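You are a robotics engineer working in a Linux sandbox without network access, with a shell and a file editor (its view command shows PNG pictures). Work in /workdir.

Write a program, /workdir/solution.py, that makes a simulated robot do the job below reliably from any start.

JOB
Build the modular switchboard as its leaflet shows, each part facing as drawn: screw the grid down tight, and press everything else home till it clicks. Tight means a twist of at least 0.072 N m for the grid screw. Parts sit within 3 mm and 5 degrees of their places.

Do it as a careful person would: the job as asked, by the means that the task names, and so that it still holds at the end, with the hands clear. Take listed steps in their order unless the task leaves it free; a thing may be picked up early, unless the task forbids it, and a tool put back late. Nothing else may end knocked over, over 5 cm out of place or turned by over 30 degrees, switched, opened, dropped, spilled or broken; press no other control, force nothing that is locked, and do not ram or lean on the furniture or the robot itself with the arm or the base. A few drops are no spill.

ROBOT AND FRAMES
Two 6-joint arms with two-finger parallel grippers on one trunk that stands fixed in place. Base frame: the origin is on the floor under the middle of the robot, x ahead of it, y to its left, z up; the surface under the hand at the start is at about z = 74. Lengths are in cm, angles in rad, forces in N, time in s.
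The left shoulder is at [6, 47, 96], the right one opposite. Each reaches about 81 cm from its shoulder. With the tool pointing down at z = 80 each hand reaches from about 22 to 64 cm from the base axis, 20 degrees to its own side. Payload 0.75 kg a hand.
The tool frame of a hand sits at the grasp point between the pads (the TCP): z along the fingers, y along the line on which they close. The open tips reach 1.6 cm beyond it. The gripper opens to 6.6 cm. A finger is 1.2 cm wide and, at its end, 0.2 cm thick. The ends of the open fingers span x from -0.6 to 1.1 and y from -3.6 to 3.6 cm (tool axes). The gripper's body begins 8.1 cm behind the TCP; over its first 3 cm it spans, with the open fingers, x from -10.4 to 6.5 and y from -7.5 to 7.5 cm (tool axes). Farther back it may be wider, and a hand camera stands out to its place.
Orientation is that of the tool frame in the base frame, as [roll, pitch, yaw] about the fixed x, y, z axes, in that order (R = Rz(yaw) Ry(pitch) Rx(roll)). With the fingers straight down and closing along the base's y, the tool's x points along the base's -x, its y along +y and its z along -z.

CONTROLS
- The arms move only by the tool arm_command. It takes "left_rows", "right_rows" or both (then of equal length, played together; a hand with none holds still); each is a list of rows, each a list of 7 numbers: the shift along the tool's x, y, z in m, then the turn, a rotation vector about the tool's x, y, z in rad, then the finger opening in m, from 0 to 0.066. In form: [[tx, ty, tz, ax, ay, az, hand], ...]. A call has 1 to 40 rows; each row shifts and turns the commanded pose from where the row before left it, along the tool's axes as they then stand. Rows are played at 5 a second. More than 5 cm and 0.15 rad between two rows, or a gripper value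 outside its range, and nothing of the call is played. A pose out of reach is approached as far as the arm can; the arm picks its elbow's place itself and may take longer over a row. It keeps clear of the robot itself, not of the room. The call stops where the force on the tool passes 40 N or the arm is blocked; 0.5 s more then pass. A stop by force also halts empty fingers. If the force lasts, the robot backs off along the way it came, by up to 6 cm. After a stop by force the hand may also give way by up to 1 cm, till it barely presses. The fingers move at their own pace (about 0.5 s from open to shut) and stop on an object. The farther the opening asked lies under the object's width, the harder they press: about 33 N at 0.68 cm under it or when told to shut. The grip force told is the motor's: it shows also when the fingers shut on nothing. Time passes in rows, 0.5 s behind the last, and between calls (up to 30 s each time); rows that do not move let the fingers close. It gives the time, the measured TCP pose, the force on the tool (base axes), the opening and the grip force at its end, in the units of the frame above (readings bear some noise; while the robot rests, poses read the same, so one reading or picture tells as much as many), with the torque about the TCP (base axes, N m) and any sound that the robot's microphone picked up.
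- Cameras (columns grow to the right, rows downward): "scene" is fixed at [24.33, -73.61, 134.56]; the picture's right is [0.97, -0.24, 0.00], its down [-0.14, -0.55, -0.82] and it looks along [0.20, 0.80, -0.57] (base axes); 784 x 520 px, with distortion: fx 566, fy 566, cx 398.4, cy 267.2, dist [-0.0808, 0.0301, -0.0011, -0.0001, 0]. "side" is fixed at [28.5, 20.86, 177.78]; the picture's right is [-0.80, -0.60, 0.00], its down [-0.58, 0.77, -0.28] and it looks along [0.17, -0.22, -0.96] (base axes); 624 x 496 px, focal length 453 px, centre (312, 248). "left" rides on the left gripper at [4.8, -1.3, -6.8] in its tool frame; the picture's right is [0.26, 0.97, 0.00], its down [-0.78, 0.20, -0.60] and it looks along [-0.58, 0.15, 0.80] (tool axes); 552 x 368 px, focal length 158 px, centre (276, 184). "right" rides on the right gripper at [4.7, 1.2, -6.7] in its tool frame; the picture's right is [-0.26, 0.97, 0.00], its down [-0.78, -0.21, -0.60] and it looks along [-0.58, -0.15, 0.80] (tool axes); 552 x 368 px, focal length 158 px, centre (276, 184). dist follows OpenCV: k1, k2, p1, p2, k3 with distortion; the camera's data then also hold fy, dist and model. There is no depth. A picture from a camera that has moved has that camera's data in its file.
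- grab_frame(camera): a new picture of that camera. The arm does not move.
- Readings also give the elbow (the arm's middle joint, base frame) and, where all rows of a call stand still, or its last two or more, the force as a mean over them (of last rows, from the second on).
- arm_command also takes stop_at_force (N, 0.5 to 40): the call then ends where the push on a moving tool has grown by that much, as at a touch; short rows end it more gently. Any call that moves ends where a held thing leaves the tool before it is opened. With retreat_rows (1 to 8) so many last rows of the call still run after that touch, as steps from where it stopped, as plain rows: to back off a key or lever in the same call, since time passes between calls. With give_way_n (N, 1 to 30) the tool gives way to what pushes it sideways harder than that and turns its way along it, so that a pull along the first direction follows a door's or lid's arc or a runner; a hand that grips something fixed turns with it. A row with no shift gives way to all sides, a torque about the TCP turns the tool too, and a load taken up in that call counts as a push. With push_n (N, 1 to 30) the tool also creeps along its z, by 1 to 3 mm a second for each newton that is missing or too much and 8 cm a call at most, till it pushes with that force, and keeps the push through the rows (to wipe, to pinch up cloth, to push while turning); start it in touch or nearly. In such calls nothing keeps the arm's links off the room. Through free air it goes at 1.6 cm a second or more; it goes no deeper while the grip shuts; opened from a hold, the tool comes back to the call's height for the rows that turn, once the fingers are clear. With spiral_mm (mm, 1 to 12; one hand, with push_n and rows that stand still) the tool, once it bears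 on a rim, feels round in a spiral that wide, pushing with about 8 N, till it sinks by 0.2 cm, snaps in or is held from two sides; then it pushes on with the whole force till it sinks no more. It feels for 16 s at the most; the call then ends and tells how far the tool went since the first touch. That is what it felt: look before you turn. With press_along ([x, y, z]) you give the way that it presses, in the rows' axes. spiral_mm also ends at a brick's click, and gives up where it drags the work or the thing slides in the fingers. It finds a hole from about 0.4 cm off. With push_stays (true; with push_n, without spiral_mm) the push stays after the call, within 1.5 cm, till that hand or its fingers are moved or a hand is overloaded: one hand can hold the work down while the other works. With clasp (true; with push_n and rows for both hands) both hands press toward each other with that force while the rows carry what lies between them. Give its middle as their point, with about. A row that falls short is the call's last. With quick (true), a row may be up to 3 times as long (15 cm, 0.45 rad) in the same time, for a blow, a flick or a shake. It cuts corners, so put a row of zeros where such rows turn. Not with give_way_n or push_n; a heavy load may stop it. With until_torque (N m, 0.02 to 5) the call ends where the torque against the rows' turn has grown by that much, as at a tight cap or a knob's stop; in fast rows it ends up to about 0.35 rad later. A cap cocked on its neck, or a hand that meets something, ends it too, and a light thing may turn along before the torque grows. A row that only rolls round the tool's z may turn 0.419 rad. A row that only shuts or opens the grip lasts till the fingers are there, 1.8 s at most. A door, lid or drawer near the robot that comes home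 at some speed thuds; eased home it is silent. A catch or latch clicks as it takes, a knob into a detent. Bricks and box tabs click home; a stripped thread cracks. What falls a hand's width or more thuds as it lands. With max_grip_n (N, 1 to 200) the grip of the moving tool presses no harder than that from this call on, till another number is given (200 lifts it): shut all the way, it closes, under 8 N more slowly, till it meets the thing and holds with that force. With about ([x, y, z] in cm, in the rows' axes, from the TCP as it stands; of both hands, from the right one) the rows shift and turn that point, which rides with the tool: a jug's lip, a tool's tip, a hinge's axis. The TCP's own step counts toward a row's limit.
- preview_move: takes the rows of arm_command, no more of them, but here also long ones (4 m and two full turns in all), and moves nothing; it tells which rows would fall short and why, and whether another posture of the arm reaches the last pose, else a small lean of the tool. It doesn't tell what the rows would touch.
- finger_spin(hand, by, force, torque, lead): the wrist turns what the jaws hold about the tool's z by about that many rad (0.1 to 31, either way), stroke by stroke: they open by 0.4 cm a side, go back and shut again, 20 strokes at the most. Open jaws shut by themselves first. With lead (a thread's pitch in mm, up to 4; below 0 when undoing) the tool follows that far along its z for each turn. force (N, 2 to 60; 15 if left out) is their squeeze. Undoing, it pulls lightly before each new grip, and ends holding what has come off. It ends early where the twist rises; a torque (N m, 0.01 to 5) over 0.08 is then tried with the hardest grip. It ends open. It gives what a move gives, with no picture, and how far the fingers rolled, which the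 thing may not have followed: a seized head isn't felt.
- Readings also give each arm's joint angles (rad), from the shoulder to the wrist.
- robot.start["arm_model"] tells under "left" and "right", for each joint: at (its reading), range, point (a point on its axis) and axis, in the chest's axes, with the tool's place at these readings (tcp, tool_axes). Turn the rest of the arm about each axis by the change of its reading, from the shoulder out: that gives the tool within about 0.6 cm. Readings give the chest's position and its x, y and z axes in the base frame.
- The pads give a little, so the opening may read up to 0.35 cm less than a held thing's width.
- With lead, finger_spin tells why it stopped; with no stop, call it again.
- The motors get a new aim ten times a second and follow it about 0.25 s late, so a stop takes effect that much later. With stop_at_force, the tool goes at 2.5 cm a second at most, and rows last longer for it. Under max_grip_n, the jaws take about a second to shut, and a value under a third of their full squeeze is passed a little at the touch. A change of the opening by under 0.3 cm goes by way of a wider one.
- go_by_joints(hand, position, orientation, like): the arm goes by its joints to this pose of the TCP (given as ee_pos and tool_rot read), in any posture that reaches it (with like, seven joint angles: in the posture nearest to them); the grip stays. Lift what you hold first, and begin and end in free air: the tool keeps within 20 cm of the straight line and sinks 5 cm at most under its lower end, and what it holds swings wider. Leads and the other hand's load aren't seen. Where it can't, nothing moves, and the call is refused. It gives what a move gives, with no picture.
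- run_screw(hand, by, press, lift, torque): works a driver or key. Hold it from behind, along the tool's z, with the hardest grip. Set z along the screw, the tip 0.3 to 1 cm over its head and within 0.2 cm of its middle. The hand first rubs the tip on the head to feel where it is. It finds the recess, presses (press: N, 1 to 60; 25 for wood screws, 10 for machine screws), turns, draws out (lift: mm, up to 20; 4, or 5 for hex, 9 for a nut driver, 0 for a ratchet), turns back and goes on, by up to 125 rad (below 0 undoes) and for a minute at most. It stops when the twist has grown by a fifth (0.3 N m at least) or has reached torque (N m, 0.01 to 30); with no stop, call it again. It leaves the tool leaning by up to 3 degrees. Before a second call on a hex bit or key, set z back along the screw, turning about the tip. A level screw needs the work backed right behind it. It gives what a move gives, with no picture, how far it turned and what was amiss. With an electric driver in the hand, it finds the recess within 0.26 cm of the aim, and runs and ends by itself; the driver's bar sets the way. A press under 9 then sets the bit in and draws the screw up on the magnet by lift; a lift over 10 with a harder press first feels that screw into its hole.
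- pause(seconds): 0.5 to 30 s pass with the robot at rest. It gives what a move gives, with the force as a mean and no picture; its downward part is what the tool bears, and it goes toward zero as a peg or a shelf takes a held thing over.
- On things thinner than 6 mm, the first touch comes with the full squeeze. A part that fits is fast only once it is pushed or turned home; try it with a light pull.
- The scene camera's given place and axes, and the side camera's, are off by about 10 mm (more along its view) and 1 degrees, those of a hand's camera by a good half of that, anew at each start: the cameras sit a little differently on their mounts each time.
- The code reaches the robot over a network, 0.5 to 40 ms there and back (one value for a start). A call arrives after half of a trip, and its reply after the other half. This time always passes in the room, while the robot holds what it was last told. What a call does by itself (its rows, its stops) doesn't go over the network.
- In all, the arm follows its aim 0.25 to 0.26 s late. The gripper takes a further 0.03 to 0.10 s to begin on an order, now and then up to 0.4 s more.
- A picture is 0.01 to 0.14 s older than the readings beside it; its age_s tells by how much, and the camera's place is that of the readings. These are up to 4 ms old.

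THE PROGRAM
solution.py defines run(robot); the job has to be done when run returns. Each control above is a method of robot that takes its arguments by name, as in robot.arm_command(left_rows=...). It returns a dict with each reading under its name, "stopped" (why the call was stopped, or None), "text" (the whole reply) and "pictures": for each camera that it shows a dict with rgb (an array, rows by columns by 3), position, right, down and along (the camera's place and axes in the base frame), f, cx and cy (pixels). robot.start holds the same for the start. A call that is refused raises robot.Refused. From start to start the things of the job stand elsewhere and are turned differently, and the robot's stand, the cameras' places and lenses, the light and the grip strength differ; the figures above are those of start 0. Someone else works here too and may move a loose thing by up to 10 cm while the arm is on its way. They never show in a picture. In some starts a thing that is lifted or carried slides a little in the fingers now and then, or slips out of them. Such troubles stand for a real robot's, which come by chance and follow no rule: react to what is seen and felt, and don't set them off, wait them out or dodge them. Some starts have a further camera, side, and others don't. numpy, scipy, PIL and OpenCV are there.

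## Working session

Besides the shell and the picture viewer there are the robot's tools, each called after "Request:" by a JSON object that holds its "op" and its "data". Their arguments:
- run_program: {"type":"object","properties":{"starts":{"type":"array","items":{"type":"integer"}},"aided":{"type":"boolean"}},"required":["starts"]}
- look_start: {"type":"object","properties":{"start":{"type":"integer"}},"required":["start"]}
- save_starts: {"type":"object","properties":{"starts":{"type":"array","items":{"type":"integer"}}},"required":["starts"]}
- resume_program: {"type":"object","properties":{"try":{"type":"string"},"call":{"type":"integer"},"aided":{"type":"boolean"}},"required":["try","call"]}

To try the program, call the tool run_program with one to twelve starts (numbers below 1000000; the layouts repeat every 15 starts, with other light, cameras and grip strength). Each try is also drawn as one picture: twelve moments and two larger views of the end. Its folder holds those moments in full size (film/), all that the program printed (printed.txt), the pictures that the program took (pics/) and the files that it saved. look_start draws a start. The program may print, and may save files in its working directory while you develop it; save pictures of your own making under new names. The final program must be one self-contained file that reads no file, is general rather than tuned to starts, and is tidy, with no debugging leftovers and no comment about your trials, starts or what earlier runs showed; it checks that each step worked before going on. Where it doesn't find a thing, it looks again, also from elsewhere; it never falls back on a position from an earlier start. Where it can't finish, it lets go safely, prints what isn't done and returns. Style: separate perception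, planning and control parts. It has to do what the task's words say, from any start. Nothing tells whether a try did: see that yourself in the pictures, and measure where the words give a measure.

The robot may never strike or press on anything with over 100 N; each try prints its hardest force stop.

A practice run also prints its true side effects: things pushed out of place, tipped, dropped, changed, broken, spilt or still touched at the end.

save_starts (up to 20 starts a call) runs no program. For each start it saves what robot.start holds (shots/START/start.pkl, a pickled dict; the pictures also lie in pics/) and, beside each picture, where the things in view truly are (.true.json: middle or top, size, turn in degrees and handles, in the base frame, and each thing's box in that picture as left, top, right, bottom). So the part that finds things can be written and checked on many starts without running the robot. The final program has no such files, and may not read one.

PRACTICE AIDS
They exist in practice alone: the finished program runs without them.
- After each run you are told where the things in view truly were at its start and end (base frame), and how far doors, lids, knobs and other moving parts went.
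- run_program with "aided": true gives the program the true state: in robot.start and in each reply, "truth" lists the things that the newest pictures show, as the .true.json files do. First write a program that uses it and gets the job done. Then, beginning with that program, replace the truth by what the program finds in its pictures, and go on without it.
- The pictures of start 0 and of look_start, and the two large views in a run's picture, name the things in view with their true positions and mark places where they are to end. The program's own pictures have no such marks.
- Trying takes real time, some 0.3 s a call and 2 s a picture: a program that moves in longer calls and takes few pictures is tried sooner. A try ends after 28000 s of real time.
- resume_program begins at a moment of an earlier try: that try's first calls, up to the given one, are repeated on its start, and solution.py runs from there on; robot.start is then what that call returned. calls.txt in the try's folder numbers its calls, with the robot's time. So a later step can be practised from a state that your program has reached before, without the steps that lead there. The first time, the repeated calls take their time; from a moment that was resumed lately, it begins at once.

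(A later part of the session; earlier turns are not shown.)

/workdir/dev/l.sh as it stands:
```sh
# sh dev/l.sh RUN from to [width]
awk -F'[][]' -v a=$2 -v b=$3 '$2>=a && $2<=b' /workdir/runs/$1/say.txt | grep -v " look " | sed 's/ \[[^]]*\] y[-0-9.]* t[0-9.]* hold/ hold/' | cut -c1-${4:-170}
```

Request:
{"op": "run_program", "data": {"starts": [45,46,48,49,50,52,53,54,56,57,58,59], "aided": true}}

```text
start 45: the program ran to its end; ended at 2566 s after 1724 calls; force stops 0; side effects: none; picture: runs/057_start45/film.png
truly, at the start (base frame, cm): grey module grid middle [46.2, 29.0, 77.6], turned -90.0 degrees; blue neutral bar middle [63.4, -24.4, 75.9], turned 100.0 degrees; green earth bar middle [64.2, -16.2, 75.9], turned 2.0 degrees; grid screw middle [36.2, -9.9, 74.9], turned 55.0 degrees; grid screw middle [51.0, -24.6, 76.1], turned -160.0 degrees; amber indicator module middle [44.2, -21.4, 76.9], turned 79.0 degrees; white rocker switch middle [48.7, -15.3, 76.9], turned -62.0 degrees; white rocker switch middle [42.2, -14.8, 76.9], turned -164.0 degrees; white rocker switch middle [38.3, -32.8, 76.9], turned 166.0 degrees; fan regulator middle [58.2, -33.0, 77.4], turned -90.0 degrees; red power switch middle [44.9, -34.1, 76.9], turned 104.0 degrees; socket module middle [56.7, -26.5, 76.9], turned -178.0 degrees; cream blank module middle [50.9, -34.8, 76.9], turned 155.0 degrees; white rocker switch middle [54.9, -19.7, 76.9], turned -4.0 degrees; grey bell push middle [38.5, -21.8, 76.9], turned 4.0 degrees; white cover plate middle [61.8, 29.0, 77.7], turned -90.0 degrees
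truly, at the end (base frame, cm): grey module grid middle [50.4, 2.0, 79.5], turned -90.0 degrees; blue neutral bar middle [53.3, 1.9, 76.5], turned -90.0 degrees; green earth bar middle [47.3, 1.9, 76.5], turned 90.0 degrees; amber indicator module middle [53.7, 7.6, 79.4], turned 91.0 degrees; white rocker switch middle [53.7, 5.3, 79.4], turned -90.0 degrees; white rocker switch middle [53.7, 3.1, 79.4], turned -90.0 degrees; white rocker switch middle [47.0, -1.4, 79.4], turned -90.0 degrees; fan regulator middle [53.7, -2.5, 79.9], turned -91.0 degrees; red power switch middle [47.0, 7.6, 79.4], turned -89.0 degrees; socket module middle [47.0, 4.3, 79.4], turned -91.0 degrees; cream blank module middle [47.0, 0.9, 79.4], turned -90.0 degrees; white rocker switch middle [53.7, 0.8, 79.4], turned -90.0 degrees; grey bell push middle [47.0, -3.6, 79.4], turned -90.0 degrees; white cover plate middle [51.0, 1.4, 81.5], turned -90.0 degrees; black regulator knob middle [56.1, -12.3, 75.9], turned -59.0 degrees; wooden wall box middle [50.3, 1.9, 77.7], turned -90.0 degrees
A grid screw took a twist of 0.21 N m.
A grid screw took a twist of 0.16 N m.

start 46: the program ran to its end; ended at 723 s after 626 calls; force stops 0; side effects: none; picture: runs/057_start46/film.png
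truly, at the start (base frame, cm): grey module grid middle [36.2, 29.0, 77.6], turned -90.0 degrees; blue neutral bar middle [52.2, -18.5, 75.9], turned -90.0 degrees; green earth bar middle [57.2, -18.5, 75.9], turned -90.0 degrees; grid screw middle [46.6, -26.8, 76.1], turned 159.0 degrees; amber indicator module middle [36.4, -33.0, 76.9], turned 134.0 degrees; white rocker switch middle [30.6, -13.4, 76.9], turned -138.0 degrees; white rocker switch middle [40.0, -27.4, 76.9], turned -90.0 degrees; white rocker switch middle [26.7, -6.2, 75.7], turned -2.0 degrees; fan regulator middle [51.6, -26.8, 77.4], turned -89.0 degrees; red power switch middle [32.5, -27.4, 76.9], turned -90.0 degrees; socket module middle [42.3, -20.7, 76.9], turned -10.0 degrees; cream blank module middle [29.3, -36.9, 76.9], turned 103.0 degrees; white rocker switch middle [43.4, -14.3, 76.9], turned -132.0 degrees; grey bell push middle [33.8, -22.0, 76.9], turned 25.0 degrees; white cover plate middle [51.8, 29.0, 77.7], turned -90.0 degrees; black regulator knob middle [55.7, -34.5, 75.9], turned 90.0 degrees
truly, at the end (base frame, cm): grey module grid middle [36.3, 28.9, 77.6], turned -90.0 degrees; blue neutral bar middle [43.4, 1.8, 76.5], turned 90.0 degrees; green earth bar middle [57.3, -18.6, 75.9], turned -90.0 degrees; amber indicator module middle [36.5, -33.1, 76.9], turned 134.0 degrees; white rocker switch middle [30.7, -13.5, 76.9], turned -138.0 degrees; white rocker switch middle [40.1, -27.5, 76.9], turned -90.0 degrees; white rocker switch middle [26.7, -6.2, 75.7], turned -2.0 degrees; fan regulator middle [51.7, -26.9, 77.4], turned -89.0 degrees; red power switch middle [32.6, -27.5, 76.9], turned -90.0 degrees; socket module middle [42.4, -20.8, 76.9],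 turned -9.0 degrees; cream blank module middle [29.4, -37.0, 76.9], turned 103.0 degrees; white rocker switch middle [43.5, -14.4, 76.9], turned -132.0 degrees; grey bell push middle [33.9, -22.1, 76.9], turned 25.0 degrees; white cover plate middle [51.9, 28.9, 77.7], turned -90.0 degrees; black regulator knob middle [55.8, -34.6, 75.9], turned 90.0 degrees; blue plug middle [34.4, -50.2, 75.8], turned -90.0 degrees
Stopped because the blue neutral bar does not sit in its place. Not done: fit the blue neutral bar, fit the green earth bar, fit the module grid, fit the grid screw, fit the grid screw, tighten a grid screw, tighten a grid screw, put the screwdriver back, fit the amber indicator, fit the white rocker switch, fit the white rocker switch, fit the white rocker switch, fit the fan regulator, fit the red power switch, fit the socket, fit the cream blank, fit the white rocker switch, fit the grey bell push, fit the cover plate, fit the regulator knob

start 48: the program ran to its end; ended at 2167 s after 1306 calls; force stops 0; side effects: none; picture: runs/057_start48/film.png
truly, at the start (base frame, cm): grey module grid middle [41.2, 29.0, 77.6], turned -90.0 degrees; blue neutral bar middle [33.5, 0.5, 75.9], turned -97.0 degrees; green earth bar middle [62.2, -18.5, 75.9], turned -90.0 degrees; grid screw middle [44.7, -27.7, 76.1], turned 43.0 degrees; grid screw middle [61.9, -38.3, 76.1], turned -48.0 degrees; amber indicator module middle [34.9, -19.5, 76.9], turned -159.0 degrees; white rocker switch middle [57.5, -11.7, 76.9], turned -68.0 degrees; white rocker switch middle [57.2, -18.7, 76.9], turned -156.0 degrees; white rocker switch middle [37.5, -33.6, 76.9], turned -90.0 degrees; fan regulator middle [54.1, -32.8, 77.4], turned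 -177.0 degrees; red power switch middle [39.8, -15.9, 76.9], turned -7.0 degrees; socket module middle [53.2, -25.5, 76.9], turned -90.0 degrees; cream blank module middle [46.1, -37.3, 76.9], turned 116.0 degrees; white rocker switch middle [47.9, -14.8, 76.9], turned -163.0 degrees; grey bell push middle [35.4, -26.6, 76.9], turned -112.0 degrees; white cover plate middle [56.8, 29.0, 77.7], turned -90.0 degrees
truly, at the end (base frame, cm): grey module grid middle [45.1, 2.1, 79.5], turned -91.0 degrees; blue neutral bar middle [48.1, 2.1, 76.5], turned 90.0 degrees; green earth bar middle [42.1, 2.1, 76.5], turned -90.0 degrees; grid screw middle [45.1, -6.9, 79.3], turned -164.0 degrees; amber indicator module middle [34.9, -19.5, 76.9], turned -159.0 degrees; white rocker switch middle [57.5, -11.7, 76.9], turned -68.0 degrees; white rocker switch middle [34.5, -10.4, 76.9], turned 0.0 degrees; white rocker switch middle [37.5, -33.6, 76.9], turned -90.0 degrees; fan regulator middle [54.1, -32.8, 77.4], turned -177.0 degrees; red power switch middle [39.8, -15.9, 76.9], turned -7.0 degrees; socket module middle [53.2, -25.5, 76.9], turned -90.0 degrees; cream blank module middle [46.1, -37.3, 76.9], turned 116.0 degrees; white rocker switch middle [47.9, -14.8, 76.9], turned -163.0 degrees; grey bell push middle [35.4, -26.6, 76.9], turned -112.0 degrees; white cover plate middle [56.8, 29.0, 77.7], turned -90.0 degrees; black regulator knob middle [60.7, -34.5, 75.9], turned 90.0 degrees
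A grid screw took a twist of 0.18 N m.

start 49: the program ran to its end; ended at 339 s after 197 calls; force stops 0; side effects: none; picture: runs/057_start49/film.png
truly, at the start (base frame, cm): grey module grid middle [36.2, 34.0, 77.6], turned -90.0 degrees; blue neutral bar middle [54.1, -9.3, 75.9], turned 136.0 degrees; green earth bar middle [58.6, -23.3, 75.9], turned -91.0 degrees; grid screw middle [58.1, -32.1, 76.1], turned 111.0 degrees; grid screw middle [52.5, -17.4, 76.1], turned -160.0 degrees; amber indicator module middle [42.1, -14.2, 76.9], turned 93.0 degrees; white rocker switch middle [32.5, -10.0, 76.9], turned -90.0 degrees; white rocker switch middle [40.0, -22.4, 76.9], turned -90.0 degrees; white rocker switch middle [29.9, -27.6, 76.9], turned -125.0 degrees; fan regulator middle [48.2, -28.0, 77.4], turned -90.0 degrees; red power switch middle [32.5, -22.4, 76.9], turned -90.0 degrees; socket module middle [48.2, -20.5, 76.9], turned -90.0 degrees; cream blank module middle [41.5, -26.6, 76.9], turned -74.0 degrees; white rocker switch middle [40.0, -10.0, 76.9], turned -90.0 degrees; grey bell push middle [32.5, -16.2, 76.9], turned -90.0 degrees; white cover plate middle [51.8, 34.0, 77.7], turned -90.0 degrees
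truly, at the end (base frame, cm): grey module grid middle [36.2, 34.0, 77.6], turned -90.0 degrees; blue neutral bar middle [43.2, 7.0, 76.5], turned -90.0 degrees; green earth bar middle [58.6, -23.3, 75.9], turned -91.0 degrees; grid screw middle [58.1, -32.1, 76.1], turned 111.0 degrees; grid screw middle [52.5, -17.4, 76.1], turned -160.0 degrees; amber indicator module middle [42.1, -14.2, 76.9], turned 93.0 degrees; white rocker switch middle [32.5, -10.0, 76.9], turned -90.0 degrees; white rocker switch middle [40.0, -22.4, 76.9], turned -90.0 degrees; white rocker switch middle [29.9, -27.6, 76.9], turned -125.0 degrees; fan regulator middle [48.2, -28.0, 77.4], turned -90.0 degrees; red power switch middle [32.5, -22.4, 76.9], turned -90.0 degrees; socket module middle [48.2, -20.5, 76.9], turned -90.0 degrees; cream blank module middle [41.5, -26.6, 76.9], turned -74.0 degrees; white rocker switch middle [40.0, -10.0, 76.9], turned -90.0 degrees; grey bell push middle [32.5, -16.2, 76.9], turned -90.0 degrees; white cover plate middle [51.8, 34.0, 77.7], turned -90.0 degrees
Stopped because no hand can take the green earth bar where it lies. Not done: fit the green earth bar, fit the module grid, fit the grid screw, fit the grid screw, tighten a grid screw, tighten a grid screw, put the screwdriver back, fit the amber indicator, fit the white rocker switch, fit the white rocker switch, fit the white rocker switch, fit the fan regulator, fit the red power switch, fit the socket, fit the cream blank, fit the white rocker switch, fit the grey bell push, fit the cover plate, fit the regulator knob

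start 50: the program ran to its end; ended at 3202 s after 2229 calls; force stops 0; side effects: none; picture: runs/057_start50/film.png
truly, at the start (base frame, cm): grey module grid middle [36.2, 34.0, 77.6], turned -90.0 degrees; blue neutral bar middle [49.8, -8.9, 75.9], turned -54.0 degrees; green earth bar middle [57.2, -13.5, 75.9], turned -90.0 degrees; amber indicator module middle [43.7, -11.8, 76.9], turned -166.0 degrees; white rocker switch middle [30.6, -13.7, 76.9], turned -137.0 degrees; white rocker switch middle [26.9, -3.1, 75.7], turned -179.0 degrees; white rocker switch middle [32.5, -28.6, 76.9], turned -90.0 degrees; fan regulator middle [48.2, -28.0, 77.4], turned -90.0 degrees; red power switch middle [36.5, -15.6, 76.9], turned 12.0 degrees; socket module middle [45.2, -22.2, 76.9], turned -90.0 degrees; cream blank module middle [40.0, -28.6, 76.9], turned -90.0 degrees; white rocker switch middle [39.2, -22.5, 76.9], turned -156.0 degrees; grey bell push middle [28.5, 5.1, 76.9], turned -176.0 degrees; white cover plate middle [51.8, 34.0, 77.7], turned -90.0 degrees; black regulator knob middle [57.9, -32.4, 75.9], turned 8.0 degrees; wooden wall box middle [40.2, 7.0, 77.7], turned -90.0 degrees
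truly, at the end (base frame, cm): grey module grid middle [40.2, 7.1, 79.5], turned -90.0 degrees; blue neutral bar middle [43.1, 7.1, 76.5], turned -90.0 degrees; green earth bar middle [37.1, 7.1, 76.5], turned -90.0 degrees; amber indicator module middle [43.6, 12.8, 79.3], turned -90.0 degrees; white rocker switch middle [43.6, 6.0, 79.4], turned -90.0 degrees; white rocker switch middle [43.6, 10.5, 79.4], turned -90.0 degrees; white rocker switch middle [43.6, 8.3, 79.4], turned -90.0 degrees; fan regulator middle [43.6, 2.6, 79.9], turned -90.0 degrees; red power switch middle [36.9, 12.8, 79.4], turned -91.0 degrees; socket module middle [36.9, 9.4, 79.4], turned -90.0 degrees; cream blank module middle [36.9, 6.0, 79.4], turned -90.0 degrees; white rocker switch middle [36.9, 3.8, 79.4], turned -90.0 degrees; grey bell push middle [36.9, 1.5, 79.4], turned -89.0 degrees; white cover plate middle [44.4, 24.1, 78.9], turned -94.0 degrees; black regulator knob middle [57.9, -32.4, 75.9], turned 8.0 degrees; blue plug middle [34.4, -45.2, 75.8], turned -90.0 degrees
truly, parts that move: light switch rocker turns from -7 (shut) to 7 (open) degrees: 7 at the start, 7 to 7 on the way, 7 at the end
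A grid screw took a twist of 0.27 N m.
A grid screw took a twist of 0.23 N m.

start 52: the program ran to its end; ended at 1762 s after 1246 calls; force stops 0; side effects: none; picture: runs/057_start52/film.png
truly, at the start (base frame, cm): grey module grid middle [36.2, 44.0, 77.6], turned -90.0 degrees; blue neutral bar middle [52.2, -3.5, 75.9], turned -90.0 degrees; green earth bar middle [57.2, -3.5, 75.9], turned -90.0 degrees; grid screw middle [53.5, -14.5, 76.1], turned 102.0 degrees; grid screw middle [26.6, -6.0, 74.9], turned -89.0 degrees; amber indicator module middle [40.0, -6.2, 76.9], turned -90.0 degrees; white rocker switch middle [29.1, 9.1, 76.9], turned -1.0 degrees; white rocker switch middle [28.5, -0.3, 76.9], turned -65.0 degrees; white rocker switch middle [29.0, -20.9, 76.9], turned -31.0 degrees; fan regulator middle [56.6, -21.2, 77.4], turned -115.0 degrees; red power switch middle [29.4, -13.9, 76.9], turned -75.0 degrees; socket module middle [48.2, -10.5, 76.9], turned -90.0 degrees; cream blank module middle [47.5, -3.3, 76.9], turned -140.0 degrees; white rocker switch middle [36.0, -18.0, 76.9], turned -172.0 degrees; grey bell push middle [50.2, -19.1, 76.9], turned -16.0 degrees; white cover plate middle [51.8, 44.0, 77.7], turned -90.0 degrees
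truly, at the end (base frame, cm): grey module grid middle [40.3, 17.0, 79.5], turned -90.0 degrees; blue neutral bar middle [43.3, 17.0, 76.5], turned -90.0 degrees; green earth bar middle [37.3, 17.0, 76.5], turned -90.0 degrees; amber indicator module middle [43.7, 22.6, 79.4], turned -90.0 degrees; white rocker switch middle [43.7, 20.4, 79.4], turned -90.0 degrees; white rocker switch middle [43.7, 18.1, 79.4], turned -90.0 degrees; white rocker switch middle [36.9, 13.6, 79.4], turned -90.0 degrees; fan regulator middle [43.6, 12.5, 79.9], turned -90.0 degrees; red power switch middle [37.0, 22.6, 79.4], turned -90.0 degrees; socket module middle [37.0, 19.3, 79.4], turned -90.0 degrees; cream blank module middle [37.0, 15.9, 79.4], turned -90.0 degrees; white rocker switch middle [43.7, 15.9, 79.4], turned -90.0 degrees; grey bell push middle [36.9, 11.4, 79.4], turned -90.0 degrees; white cover plate middle [40.3, 17.0, 80.6], turned -90.0 degrees; black regulator knob middle [43.6, 12.5, 81.8], turned -158.0 degrees; yellow plug middle [34.4, -41.8, 75.8], turned -90.0 degrees
A grid screw took a twist of 0.22 N m.
A grid screw took a twist of 0.19 N m.
The switchboard is built.

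start 53: the program ran to its end; ended at 621 s after 401 calls; force stops 0; side effects: none; picture: runs/057_start53/film.png
truly, at the start (base frame, cm): grey module grid middle [46.2, 29.0, 77.6], turned -90.0 degrees; blue neutral bar middle [59.2, -14.2, 75.9], turned -170.0 degrees; green earth bar middle [61.2, -18.6, 75.9], turned -173.0 degrees; grid screw middle [65.4, -12.8, 76.1], turned 28.0 degrees; grid screw middle [68.4, -27.6, 76.1], turned 89.0 degrees; amber indicator module middle [50.0, -21.2, 76.9], turned -90.0 degrees; white rocker switch middle [41.5, -13.9, 76.9], turned -10.0 degrees; white rocker switch middle [50.0, -27.4, 76.9], turned -90.0 degrees; white rocker switch middle [40.5, -35.1, 76.9], turned 0.0 degrees; fan regulator middle [56.5, -33.8, 77.4], turned -70.0 degrees; red power switch middle [39.0, -27.1, 76.9], turned 143.0 degrees; socket module middle [59.7, -25.3, 76.9], turned -131.0 degrees; cream blank module middle [47.0, -33.6, 76.9], turned -158.0 degrees; white rocker switch middle [47.5, -13.8, 76.9], turned 128.0 degrees; grey bell push middle [36.8, -9.2, 75.7], turned 7.0 degrees; white cover plate middle [61.8, 29.0, 77.7], turned -90.0 degrees
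truly, at the end (base frame, cm): grey module grid middle [50.2, 2.0, 79.5], turned -90.0 degrees; blue neutral bar middle [53.2, 1.9, 76.5], turned -90.0 degrees; green earth bar middle [47.2, 2.0, 76.5], turned -90.0 degrees; grid screw middle [60.6, -6.9, 75.5], turned 38.0 degrees; amber indicator module middle [50.0, -21.2, 76.9], turned -90.0 degrees; white rocker switch middle [42.6, -30.0, 76.9], turned 60.0 degrees; white rocker switch middle [50.0, -27.4, 76.9], turned -90.0 degrees; white rocker switch middle [40.5, -35.1, 76.9], turned 0.0 degrees; fan regulator middle [56.5, -33.8, 77.4], turned -70.0 degrees; red power switch middle [39.0, -27.1, 76.9], turned 143.0 degrees; socket module middle [59.7, -25.3, 76.9], turned -131.0 degrees; cream blank module middle [47.0, -33.6, 76.9], turned -158.0 degrees; white rocker switch middle [47.5, -13.8, 76.9], turned 128.0 degrees; grey bell push middle [36.8, -9.2, 75.7], turned 7.0 degrees; white cover plate middle [61.8, 29.0, 77.7], turned -90.0 degrees; black regulator knob middle [65.7, -34.5, 75.9], turned 90.0 degrees
Stopped because no hand can take the grid screw where it lies. Not done: fit the grid screw, tighten a grid screw, tighten a grid screw, put the screwdriver back, fit the amber indicator, fit the white rocker switch, fit the white rocker switch, fit the white rocker switch, fit the fan regulator, fit the red power switch, fit the socket, fit the cream blank, fit the white rocker switch, fit the grey bell push, fit the cover plate, fit the regulator knob

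start 54: the program ran to its end; ended at 3201 s after 2004 calls; force stops 0; side effects: none; picture: runs/057_start54/film.png
truly, at the start (base frame, cm): grey module grid middle [36.2, 34.0, 77.6], turned -90.0 degrees; blue neutral bar middle [52.2, -13.5, 75.9], turned -90.0 degrees; green earth bar middle [57.2, -13.5, 75.9], turned -90.0 degrees; grid screw middle [44.4, -13.5, 76.1], turned 26.0 degrees; grid screw middle [57.1, -28.6, 76.1], turned 48.0 degrees; amber indicator module middle [41.0, -18.3, 76.9], turned -97.0 degrees; white rocker switch middle [29.9, -9.7, 76.9], turned 5.0 degrees; white rocker switch middle [47.9, -8.8, 76.9], turned 24.0 degrees; white rocker switch middle [39.0, -32.3, 76.9], turned 89.0 degrees; fan regulator middle [40.6, -24.9, 77.4], turned 131.0 degrees; red power switch middle [33.5, -23.5, 76.9], turned -141.0 degrees; socket module middle [48.2, -20.5, 76.9], turned -90.0 degrees; cream blank module middle [28.9, -31.3, 76.9], turned 97.0 degrees; white rocker switch middle [36.7, -9.1, 76.9], turned 13.0 degrees; grey bell push middle [50.2, -29.9, 76.9], turned 37.0 degrees; white cover plate middle [51.8, 34.0, 77.7], turned -90.0 degrees
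truly, at the end (base frame, cm): grey module grid middle [40.4, 7.1, 79.5], turned -90.0 degrees; blue neutral bar middle [43.3, 7.0, 76.5], turned -90.0 degrees; green earth bar middle [37.3, 7.0, 76.5], turned -89.0 degrees; amber indicator module middle [43.8, 12.7, 79.4], turned 90.0 degrees; white rocker switch middle [43.8, 10.5, 79.4], turned -90.0 degrees; white rocker switch middle [37.1, 3.7, 79.4], turned -90.0 degrees; white rocker switch middle [43.8, 6.0, 79.4], turned -90.0 degrees; fan regulator middle [43.8, 2.6, 79.8], turned -90.0 degrees; red power switch middle [37.1, 12.7, 79.4], turned -90.0 degrees; socket module middle [37.1, 9.3, 79.4], turned -90.0 degrees; cream blank module middle [37.1, 6.0, 79.3], turned 90.0 degrees; white rocker switch middle [43.8, 8.2, 79.4], turned -90.0 degrees; grey bell push middle [37.1, 1.5, 79.4], turned -90.0 degrees; white cover plate middle [40.4, 7.0, 80.5], turned 90.0 degrees; black regulator knob middle [43.8, 2.6, 81.8], turned -134.0 degrees; blue plug middle [34.4, -45.2, 75.8], turned -90.0 degrees
A grid screw took a twist of 0.17 N m.
A grid screw took a twist of 0.18 N m.

start 56: the program ran to its end; ended at 939 s after 571 calls; force stops 0; side effects: none; picture: runs/057_start56/film.png
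truly, at the start (base frame, cm): grey module grid middle [41.2, 44.0, 77.6], turned -90.0 degrees; blue neutral bar middle [57.2, -3.5, 75.9], turned -90.0 degrees; green earth bar middle [62.2, -3.5, 75.9], turned -90.0 degrees; grid screw middle [31.6, -17.8, 74.9], turned 118.0 degrees; grid screw middle [31.4, 0.6, 74.9], turned 15.0 degrees; amber indicator module middle [51.1, -4.9, 76.9], turned 86.0 degrees; white rocker switch middle [37.5, 0.0, 76.9], turned -90.0 degrees; white rocker switch middle [40.9, -17.4, 76.9], turned -97.0 degrees; white rocker switch middle [60.9, -20.9, 76.9], turned 99.0 degrees; fan regulator middle [53.2, -18.0, 77.4], turned -90.0 degrees; red power switch middle [33.4, 8.7, 76.9], turned 144.0 degrees; socket module middle [53.2, -10.5, 76.9], turned -90.0 degrees; cream blank module middle [57.3, 3.3, 76.9], turned 59.0 degrees; white rocker switch middle [44.6, -5.3, 76.9], turned 119.0 degrees; grey bell push middle [35.1, -19.5, 76.9], turned 165.0 degrees; white cover plate middle [56.8, 44.0, 77.7], turned -90.0 degrees
truly, at the end (base frame, cm): grey module grid middle [45.2, 17.0, 79.5], turned -91.0 degrees; blue neutral bar middle [48.2, 17.0, 76.5], turned -90.0 degrees; green earth bar middle [42.2, 17.0, 76.5], turned -91.0 degrees; grid screw middle [38.4, 0.4, 75.5], turned 113.0 degrees; amber indicator module middle [51.1, -4.9, 76.9], turned 86.0 degrees; white rocker switch middle [34.6, 25.5, 76.9], turned 0.0 degrees; white rocker switch middle [40.9, -17.4, 76.9], turned -97.0 degrees; white rocker switch middle [60.9, -20.9, 76.9], turned 100.0 degrees; fan regulator middle [53.2, -18.0, 77.4], turned -90.0 degrees; red power switch middle [33.4, 8.7, 76.9], turned 144.0 degrees; socket module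 middle [43.5, -12.0, 76.9], turned -90.0 degrees; cream blank module middle [57.3, 3.3, 76.9], turned 59.0 degrees; white rocker switch middle [44.6, -5.3, 76.9], turned 119.0 degrees; grey bell push middle [34.6, -5.9, 76.9], turned 0.0 degrees; white cover plate middle [56.8, 44.0, 77.7], turned -90.0 degrees; black regulator knob middle [50.5, 0.0, 75.9], turned -152.0 degrees
Stopped because no hand can take the grid screw where it lies. Not done: fit the grid screw, tighten a grid screw, tighten a grid screw, put the screwdriver back, fit the amber indicator, fit the white rocker switch, fit the white rocker switch, fit the white rocker switch, fit the fan regulator, fit the red power switch, fit the socket, fit the cream blank, fit the white rocker switch, fit the grey bell push, fit the cover plate, fit the regulator knob

start 57: the program ran to its end; ended at 2360 s after 1687 calls; force stops 0; side effects: none; picture: runs/057_start57/film.png
truly, at the start (base frame, cm): grey module grid middle [36.2, 39.0, 77.6], turned -90.0 degrees; blue neutral bar middle [52.2, -8.5, 75.9], turned -90.0 degrees; green earth bar middle [57.2, -8.5, 75.9], turned -90.0 degrees; grid screw middle [47.1, -9.9, 76.1], turned 86.0 degrees; grid screw middle [38.6, -28.3, 76.1], turned 46.0 degrees; amber indicator module middle [39.2, -22.6, 76.9], turned 93.0 degrees; white rocker switch middle [26.4, 5.7, 75.7], turned -9.0 degrees; white rocker switch middle [40.0, -17.4, 76.9], turned -90.0 degrees; white rocker switch middle [30.9, -22.8, 76.9], turned -63.0 degrees; fan regulator middle [48.5, -19.7, 77.4], turned -122.0 degrees; red power switch middle [32.5, -17.4, 76.9], turned -90.0 degrees; socket module middle [32.0, -10.4, 76.9], turned 53.0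 degrees; cream blank module middle [28.6, -3.5, 76.9], turned 44.0 degrees; white rocker switch middle [40.2, -9.4, 76.9], turned -89.0 degrees; grey bell push middle [43.7, -5.0, 76.9], turned 71.0 degrees; white cover plate middle [51.8, 39.0, 77.7], turned -90.0 degrees
truly, at the end (base frame, cm): grey module grid middle [40.2, 12.1, 79.5], turned -90.0 degrees; blue neutral bar middle [43.3, 12.0, 76.5], turned -90.0 degrees; green earth bar middle [37.3, 12.0, 76.5], turned -89.0 degrees; amber indicator module middle [43.6, 17.7, 79.3], turned 90.0 degrees; white rocker switch middle [43.5, 15.5, 79.4], turned -90.0 degrees; white rocker switch middle [36.9, 8.7, 79.4], turned -90.0 degrees; white rocker switch middle [43.6, 11.0, 79.4], turned -90.0 degrees; fan regulator middle [43.6, 7.6, 79.9], turned -90.0 degrees; red power switch middle [36.8, 17.7, 79.4], turned -90.0 degrees; socket module middle [36.8, 14.3, 79.4], turned -90.0 degrees; cream blank module middle [36.9, 10.9, 79.3], turned -90.0 degrees; white rocker switch middle [43.5, 13.2, 79.3], turned -90.0 degrees; grey bell push middle [36.9, 6.4, 79.4], turned -89.0 degrees; white cover plate middle [40.2, 12.0, 80.5], turned -90.0 degrees; black regulator knob middle [43.6, 7.6, 81.8], turned 89.0 degrees; yellow plug middle [34.4, -46.8, 75.8], turned -90.0 degrees
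A grid screw took a twist of 0.16 N m.
A grid screw took a twist of 0.21 N m.
The switchboard is built.

start 58: the program ran to its end; ended at 700 s after 479 calls; force stops 0; side effects: none; picture: runs/057_start58/film.png
truly, at the start (base frame, cm): grey module grid middle [36.2, 34.0, 77.6], turned -90.0 degrees; blue neutral bar middle [52.2, -13.5, 75.9], turned -90.0 degrees; green earth bar middle [57.2, -13.5, 75.9], turned -90.0 degrees; grid screw middle [55.9, -21.7, 76.6], turned 90.0 degrees; grid screw middle [37.8, -25.2, 76.1], turned -145.0 degrees; amber indicator module middle [38.6, -19.9, 76.9], turned 68.0 degrees; white rocker switch middle [28.3, -3.1, 76.9], turned 47.0 degrees; white rocker switch middle [47.7, -14.3, 76.9], turned 179.0 degrees; white rocker switch middle [37.0, -10.7, 76.9], turned 95.0 degrees; fan regulator middle [50.1, -28.2, 77.4], turned -101.0 degrees; red power switch middle [29.5, -28.8, 76.9], turned 179.0 degrees; socket module middle [48.2, -20.5, 76.9], turned -90.0 degrees; cream blank module middle [32.4, -16.4, 76.9], turned 4.0 degrees; white rocker switch middle [29.3, -9.4, 76.9], turned -11.0 degrees; grey bell push middle [50.6, -5.8, 76.9], turned 3.0 degrees; white cover plate middle [51.8, 34.0, 77.7], turned -90.0 degrees
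truly, at the end (base frame, cm): grey module grid middle [40.1, 6.9, 79.5], turned -90.0 degrees; blue neutral bar middle [43.1, 6.9, 76.5], turned -90.0 degrees; green earth bar middle [37.1, 6.9, 76.5], turned -90.0 degrees; grid screw middle [40.2, -2.1, 79.3], turned -159.0 degrees; amber indicator module middle [38.6, -19.9, 76.9], turned 68.0 degrees; white rocker switch middle [28.3, -3.1, 76.9], turned 47.0 degrees; white rocker switch middle [47.7, -14.3, 76.9], turned 179.0 degrees; white rocker switch middle [37.0, -10.7, 76.9], turned 95.0 degrees; fan regulator middle [50.1, -28.2, 77.4], turned -101.0 degrees; red power switch middle [29.5, -28.8, 76.9], turned 179.0 degrees; socket module middle [48.2, -20.5, 76.9], turned -90.0 degrees; cream blank module middle [32.4, -16.4, 76.9], turned 4.0 degrees; white rocker switch middle [29.3, -9.4, 76.9], turned -11.0 degrees; grey bell push middle [50.6, -5.8, 76.9], turned 3.0 degrees; white cover plate middle [51.8, 34.0, 77.7], turned -90.0 degrees; black regulator knob middle [36.1, -29.3, 75.9], turned -98.0 degrees
Stopped because no hand can take the grid screw where it lies. Not done: fit the grid screw, tighten a grid screw, tighten a grid screw, put the screwdriver back, fit the amber indicator, fit the white rocker switch, fit the white rocker switch, fit the white rocker switch, fit the fan regulator, fit the red power switch, fit the socket, fit the cream blank, fit the white rocker switch, fit the grey bell push, fit the cover plate, fit the regulator knob

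start 59: the program ran to its end; ended at 2153 s after 1501 calls; force stops 0; side effects: none; picture: runs/057_start59/film.png
truly, at the start (base frame, cm): grey module grid middle [41.2, 29.0, 77.6], turned -90.0 degrees; blue neutral bar middle [59.3, -12.6, 75.9], turned -178.0 degrees; green earth bar middle [62.2, -18.5, 75.9], turned -90.0 degrees; grid screw middle [56.5, -5.6, 76.1], turned 154.0 degrees; grid screw middle [39.4, -29.3, 76.1], turned -119.0 degrees; amber indicator module middle [43.8, -17.6, 76.9], turned 70.0 degrees; white rocker switch middle [51.6, -11.9, 76.9], turned 85.0 degrees; white rocker switch middle [52.9, -24.4, 76.9], turned 119.0 degrees; white rocker switch middle [47.5, -34.1, 76.9], turned 29.0 degrees; fan regulator middle [46.2, -23.6, 77.4], turned -103.0 degrees; red power switch middle [31.8, -30.6, 75.7], turned -6.0 degrees; socket module middle [62.0, -36.0, 76.9], turned -131.0 degrees; cream blank module middle [35.3, -14.2, 76.9], turned 66.0 degrees; white rocker switch middle [55.7, -1.1, 76.9], turned -2.0 degrees; grey bell push middle [37.5, -21.2, 76.9], turned -90.0 degrees; white cover plate middle [56.8, 29.0, 77.7], turned -90.0 degrees
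truly, at the end (base frame, cm): grey module grid middle [45.3, 2.1, 79.5], turned -91.0 degrees; blue neutral bar middle [48.2, 2.0, 76.5], turned -90.0 degrees; green earth bar middle [42.2, 2.1, 76.5], turned -90.0 degrees; amber indicator module middle [48.7, 7.7, 79.4], turned -91.0 degrees; white rocker switch middle [48.6, 1.0, 79.4], turned -91.0 degrees; white rocker switch middle [48.7, 3.2, 79.4], turned -91.0 degrees; white rocker switch middle [48.7, 5.5, 79.4], turned -90.0 degrees; fan regulator middle [48.6, -2.4, 79.9], turned -91.0 degrees; red power switch middle [42.0, 7.8, 79.4], turned -91.0 degrees; socket module middle [42.0, 4.4, 79.4], turned -91.0 degrees; cream blank module middle [42.0, 1.0, 79.4], turned 89.0 degrees; white rocker switch middle [41.9, -1.2, 79.4], turned -91.0 degrees; grey bell push middle [41.9, -3.5, 79.4], turned -91.0 degrees; white cover plate middle [45.2, 2.1, 80.6], turned -91.0 degrees; black regulator knob middle [48.6, -2.4, 81.8], turned -31.0 degrees; blue plug middle [39.4, -50.2, 75.8], turned -90.0 degrees
A grid screw took a twist of 0.15 N m.
A grid screw took a twist of 0.21 N m.
The switchboard is built.
```

```bash
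cd /workdir; cp -r src bak/src_057; for d in runs/057_*; do echo "== $(basename $d) $(grep SEAT $d/say.txt | awk '{printf "%s@%d ",$3,$NF}')"; grep -E "FAILURE|Error|heard: .*(pop|thud|crack)|left the|REFUSED|blocked" $d/say.txt | sed 's/FAILURE //' | cut -c1-100 | awk '{k=$0; sub(/^\[[0-9]*\]/,"",k); if(k!=p)print; p=k}'; done
```

```text
== 057_start45 0@0 1@180 2@516 3@596 4@643 5@839 6@1020 7@1183 8@1293 9@1457 10@1622 11@1755 12@1875 13@2001 14@2045 15@2135 16@2188 17@2256 18@2313 19@2355 
[224] ! w 0.0 stopped in row 9 (right hand): the held thing left the tool
[224] the arm was stopped on its way
[475] ! w 0.0 stopped in row 6 (right hand): the held thing left the tool
[941] the fingers missed the screwdriver
[1122] something keeps the hand from the white rocker switch
[1253] the white rocker switch is not where it was
[1663] the cover plate does not sit in its place
[1724] LAST the cover plate does not sit in its place
== 057_start46 0@0 1@214 
[154] ! w 0.0 stopped in row 12 (right hand): the held thing left the tool
[154] the arm was stopped on its way
[231] the blue neutral bar does not sit in its place
== 057_start48 0@0 1@190 2@255 3@384 4@427 5@593 6@763 7@1537 
[387] ! w 0.0 stopped in row 12 (right hand): the held thing left the tool
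[504] ! w 0.0 stopped in row 14 (left hand): the held thing left the tool
[525] something keeps the hand from the screwdriver
[1005] the screwdriver's tip is not to be seen
[1032] ! w 0.0 stopped in row 11 (left hand): the held thing left the tool
[1032] the arm was stopped on its way
[1306] LAST the screwdriver is nowhere to be seen
== 057_start49 0@0 1@177 2@281 
[186] no hand can take the green earth bar where it lies
== 057_start50 0@0 1@179 2@238 3@273 4@357 5@526 6@680 7@843 8@975 9@1009 10@1113 11@1189 12@1254 13@1337 14@1380 15@1419 16@1455 17@1525 18@1566 19@1605 
[211] the module grid has shifted in the fingers
[366] ! w 0.0 stopped in row 14 (right hand): the held thing left the tool
[799] the white rocker switch has shifted in the fingers
[882] ! w 5.5 heard: pop
[1185] ! w 0.0 heard: thud stopped in row 18 (left hand): the held thing left the tool
[1185] the arm was stopped on its way
[1459] the cover plate is nowhere to be seen
== 057_start52 0@0 1@184 2@258 3@336 4@369 5@533 6@730 7@874 8@992 9@1026 10@1067 11@1103 12@1134 13@1206 14@1278 15@1311 16@1389 17@1488 18@1573 19@1647 20@1700 
[175] the green earth bar is not where it was
[363] ! w 0.0 stopped in row 14 (left hand): the held thing left the tool
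[1067] the white rocker switch has shifted in the fingers
[1122] the grey bell push or a part beside it lies otherwise than it seemed
== 057_start53 0@0 1@183 2@305 3@338 4@378 5@550 
[384] the grid screw is not where it was
[391] no hand can take the grid screw where it lies
== 057_start54 0@0 1@209 2@245 3@292 4@327 5@500 6@692 7@848 8@971 9@1005 10@1121 11@1172 12@1276 13@1324 14@1369 15@1444 16@1545 17@1630 18@1673 19@1714 20@1783 
[360] ! w 0.0 stopped in row 3 (right hand): the held thing left the tool
[371] ! w 0.0 stopped in row 12 (right hand): the held thing left the tool
[837] the white rocker switch is not where it was
[1046] the socket has shifted in the fingers
[1297] ! w 2.59 heard: pop
[1339] ! w 1.06 heard: pop, pop, pop
[1412] the regulator knob does not sit in its place
[1694] the regulator knob is nowhere to be seen
== 057_start56 0@0 1@182 2@428 3@552 4@582 5@726 
[481] ! w 0.0 stopped in row 14 (left hand): the held thing left the tool
[506] the grid screw has shifted in the fingers
[525] the grid screw is not where it was
[562] no hand can take the grid screw where it lies
== 057_start57 0@0 1@183 2@267 3@346 4@373 5@598 6@940 7@1143 8@1411 9@1445 10@1548 11@1580 12@1645 13@1695 14@1749 15@1785 16@1823 17@1918 18@1986 19@2063 20@2274 
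[215] ! w 2.78 heard: pop
[476] the grid screw has shifted in the fingers
[685] REFUSED go_by_joints it found no way there; nothing moved
[850] the screwdriver's tip is not to be seen
[1097] the white rocker switch or a part beside it lies otherwise than it seemed
[1293] the cream blank has shifted in the fingers
[1489] ! w 1.04 heard: snap, pop, pop, pop, pop
[1538] ! w 2.26 heard: pop
[1667] ! w 2.57 the right tool went since the first touch: [0.14, 0.31, -0.98] heard: snap, pop stop
== 057_start58 0@0 1@184 2@240 3@273 4@319 5@497 
[306] ! w 0.0 stopped in row 10 (right hand): the held thing left the tool
[358] ! w 0.0 stopped in row 12 (right hand): the held thing left the tool
[437] ! w 0.0 stopped in row 5 (right hand): the held thing left the tool
[437] the arm was stopped on its way
[469] no hand can take the grid screw where it lies
== 057_start59 0@0 1@200 2@240 3@308 4@346 5@489 6@689 7@1241 8@1368 9@1424 10@1533 11@1608 12@1649 13@1719 14@1751 15@1794 16@1835 17@1898 18@2018 19@2050 20@2108 
[352] ! w 0.0 stopped in row 12 (right hand): the held thing left the tool
[479] ! w 0.0 stopped in row 14 (left hand): the held thing left the tool
[501] something keeps the hand from the screwdriver
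[831] REFUSED go_by_joints it found no way there; nothing moved
```

```bash
cd /workdir && sh dev/l.sh 057_start46 137 262 150 | grep -v "found\|align" | head -50; echo; sh dev/l.sh 057_start45 195 300 170 | grep -v "align" | head -24
```

```text
[140] SEAT 1 fit the blue neutral bar call 139 t 214.0
[140] PLAN blue neutral bar [12.07 -20.5 0.01] y0.1 t0.4 right 3.5 True tool [12.06 -22.61 1.98] y90.2 t12.2 [3. -2.1 2.74] y90.0 t12.0
[145] confirm blue neutral bar 0.92 <-3 8 3|0.2 0.0 -0.1> 0.0
[148] confirm blue neutral bar 0.84 <10 15 4|0.3 0.0 0.3> 0.0
[150] at <-0 -4 -7|-0.2 -0.1 -0.1> [-3.4 -1.3 0.4]
[153] held 81 95 <-0 -0 -4|0.1 -0.1 -0.4> w 1.71
[154] ! w 0.0 stopped in row 12 (right hand): the held thing left the tool
[154] FAILURE the arm was stopped on its way
[163] spotted [ 9.2 -11.95 0. ] y-0.2 t0.0 0.73 0.71
[163] PLAN blue neutral bar [ 9.2 -11.96 0. ] y-0.2 t0.1 right 3.76 True tool [ 9.19 -14.06 1.98] y89.8 t12.0 [3. -2.1 2.74] y90.0 t12.0
[166] confirm blue neutral bar 0.63 <-18 34 1|0.0 0.0 0.8> 0.0
[169] confirm blue neutral bar 0.62 <0 5 0|-0.3 -0.0 -0.0> 0.0
[171] at <1 1 -4|0.0 0.0 0.2> [5. 4.5 -1.8]
[174] held 70 99 <8 -3 -41|0.3 -1.2 0.4> w 1.71
[193] lower 0.1 <7 9 32|0.3 -0.1 -0.2> [-1.2 -0.9 2.2]
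[194] lower 0.05 <7 10 30|0.3 -0.2 -0.1> [2.6 2.2 4.6]
[195] push <9 14 28|0.4 -0.3 0.0> [-0.7 -2.2 13.3]
[199] offset [(79, 106), (79, 106), (78, 106)] <5 3 44|0.2 -0.1 0.1>
[208] press 10 <-4 -3 17|-0.2 0.0 -0.1> [-2.4 1.9 13.7]
[211] offset [(69, 95), (69, 96), (69, 95)] <3 -2 42|0.2 0.3 -0.0>
[218] press 17.0 <8 10 9|-0.3 0.2 0.3> [-10.3 12.6 16.8]
[221] offset [(52, 82), (52, 82), (52, 82)] <4 -2 40|0.2 0.0 -0.0>
[228] press 25.0 <20 -1 19|-0.8 -0.1 0.5> [-11.1 14.2 26.7]
[231] offset [(48, 79), (49, 78), (49, 78)] <3 -3 36|0.4 0.1 -0.0>
[231] FAILURE the blue neutral bar does not sit in its place
[232] PLAN blue neutral bar [3.03 -0.03 1.02] y-0.0 t0.4 left 1.28 True tool [3.04 1.94 2.99] y-90.0 t5.6 [3. 1.98 2.72] y-90.0 t6.0
[235] confirm blue neutral bar 0.8 <17 -14 3|-0.2 0.1 0.3> 0.0
[238] confirm blue neutral bar 0.8 <-1 -3 5|-0.4 0.1 -0.4> 0.0
[240] at <-4 7 -6|0.1 0.2 0.0> [-3.4 3.7 1.1]
[243] held 73 100 <0 5 -7|0.0 -0.6 -0.6> w 1.71
[261] lower 0.1 <4 -5 38|-0.1 -0.1 0.0> [-1.4 2.8 9.3]
[262] lower 0.05 <3 -5 37|-0.3 -0.1 0.0> [1.2 -1.3 11.2]

[195] confirm socket 0.82 <1 2 -1|-0.0 -0.3 -0.1> 0.0
[198] confirm socket 0.81 <2 -1 -4|-0.1 -0.0 -0.1> 0.0
[200] at <-2 1 -0|-0.0 -0.2 0.0> [-3.5 -1.2 1.4]
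[203] held 105 121 <-6 1 -2|0.2 -0.1 0.0> w 4.4
[210] set down <11 9 5|0.2 -0.3 0.1> [-2.4 -2.7 1.6]
[212] PLAN blue neutral bar [-7.6 -30.5 0. ] y-90.0 t0.0 right 22.09 True tool [-4.46 -30.5 1.51] y-0.0 t36.0 [3. -3.14 2.27] y-90.0 t36.0
[215] confirm blue neutral bar 0.98 <10 -3 2|-0.0 0.2 1.4> 0.0
[218] confirm blue neutral bar 1.0 <-5 -5 2|-0.1 0.4 0.0> 0.0
[220] at <8 0 2|0.1 -0.1 0.1> [-7.8 -3. 2.1]
[223] held 136 140 <-2 1 1|-0.1 0.2 0.4> w 1.68
[224] ! w 0.0 stopped in row 9 (right hand): the held thing left the tool
[224] FAILURE the arm was stopped on its way
[233] spotted [-4.56 -30.61 0.02] y90.0 t0.1 1.03 1.03
[233] found blue neutral bar [-4.56 -30.6 0.05] y89.9 t0.3 0.0
[233] PLAN cream blank [ 0.68 -36.86 0. ] y64.7 t0.3 right 5.0 [-1.6 -21.5 0. ] y150.0 t0.0 tool [ 0.39 -36.71 4.14] y154.7 t0.3 [-1.77 -21.79 4.13] y-120.0 t0.0
[236] confirm cream blank 0.96 <-1 0 -1|-0.1 -0.2 0.2> 0.0
[239] confirm cream blank 0.73 <1 -4 -0|-0.1 -0.1 -0.0> 0.0
[241] at <2 4 -4|0.2 -0.0 0.1> [5.6 1.8 -2.7]
[244] held 68 70 <-8 2 -3|-0.4 -0.8 0.0> w 4.4
[252] set down <1 4 -1|0.1 -0.1 -0.3> [-6.3 -3.1 1.4]
[254] PLAN blue neutral bar [-4.56 -30.6 0.05] y89.9 t0.3 right 18.96 True tool [-1.43 -30.62 1.56] y0.1 t35.9 [3. -3.14 2.27] y-90.0 t36.0
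[257] confirm blue neutral bar 1.03 <-10 -1 -0|-0.1 0.1 0.3> 0.0
[260] confirm blue neutral bar 1.02 <-0 -1 -0|-0.1 0.2 -0.1> 0.0
[262] at <-7 0 -0|-0.2 0.2 -0.1> [-3.7 -1.2 1.4]
```

```bash
cd /workdir && cat dev/show.py | head -20; cat dev/x_common.py | head -40; python3 -m dev.show 1 057_start46:166,199 057_start50:1190,1194
```

```text
from dev.S import *
import dev.S as S;S._SAY[0]=''
ims=[];sc=1.0
for a in sys.argv[1:]:
    if ':' not in a: sc=float(a);continue
    run,c=a.split(':');done=set();cs=list(map(int,c.split(',')));got={}
    for i,t,J,p,x in snaps(run,None,cs):
        if i in done: continue
        done.add(i);L=J.arm.load
        if t=='confirm':
            m,s=examine([p],x.kind,x.pose,[J.box,*J.parts(x)]);im=overlay(p,[s or x],[J.box,*J.parts(x)],sc);txt=f'{m:.2f} col {colour_miss([p],s or x,[]):.2f}'
        elif t=='hold':
            f=locate_held(p,L.shape,J.arm.holds)[0];im=overlay(p,[Thing(L.shape,p.tool@f.pose)],[],sc);txt=f'{f.found}/{f.sought}'
        else:
            try: q,_=J.sight_box(x)
            except Failure: q=p
            H=[Thing(L.shape,q.tool@L.pose)] if L else [];im=overlay(q,[J.box,*J.built]+H,[],sc);txt=f'{J.fit.found}/{J.fit.sought}' if J.fit else ''
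        got[i]=label(im,f'{run} {i} {t} {txt}')
    LG=readlog(run)
    ims+=[got[i] if i in got else label(cv2.resize(list(LG[i][2]['pictures'].values())[0]['rgb'],None,fx=sc,fy=sc),i) for i in cs]
BOXES={0:(50.2,2),8:(50.2,2),1:(40.2,2),2:(40.2,7),4:(40.2,7),5:(40.2,7),9:(40.2,7),13:(40.2,7),3:(45.2,2),14:(45.2,2),6:(40.2,-3),10:(40.2,-3),7:(40.2,17),11:(45.2,17),12:(40.2,12)}
def origin(arm):
    o=arm.calibration.values[12:15];return np.array([round((o[0]-.2)/5)*5+.2,round((o[1]-2)/5)*5+2,75.2])
def tell(J,name,arm,cam=None):
    if cam: J.robot.grab_frame(camera=cam)
    for t in J.robot.truth:
        if name in t['name']: say('   truth',t['name'],np.array(t['centre'])-origin(arm),'foot/top',np.array(t['foot_top_z'])-75.2,'yaw',t['yaw']+90,'tilt',t['tilt'])
def kind_of(n):
    for key,k in (('module grid',GRID),('blue neutral',BLUE_BAR),('green earth',GREEN_BAR),('grid screw',SCREW),('amber',AMBER),('rocker',ROCKER),('regulator knob',KNOB),('fan',FAN),('red power',RED),('socket module',SOCKET),('blank',BLANK),('bell',BELL),('cover',COVER)):
        if key in n: return k
def true_parts(T,o):
    out=[]
    for t in T:
        k=kind_of(t['name'])
        if k and 'foot_top_z' in t: p=Thing(k.shape,shift(*(np.r_[t['centre'][:2],t['foot_top_z'][0]]-o))@turn((t['yaw']+90)*DEG*Z));p.kind=k;p.tilt=t['tilt'];p.name=t['name'];out.append(p)
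    return outTraceback (most recent call last):
  File "<frozen runpy>", line 203, in _run_module_as_main
  File "<frozen runpy>", line 88, in _run_code
  File "/workdir/dev/show.py", line 20, in <module>
    ims+=[got[i] if i in got else label(cv2.resize(list(LG[i][2]['pictures'].values())[0]['rgb'],None,fx=sc,fy=sc),i) for i in cs]
                                                   ~~~~~~~~~~~~~~~~~~~~~~~~~~~~~~~~~~~^^^
IndexError: list index out of range
```

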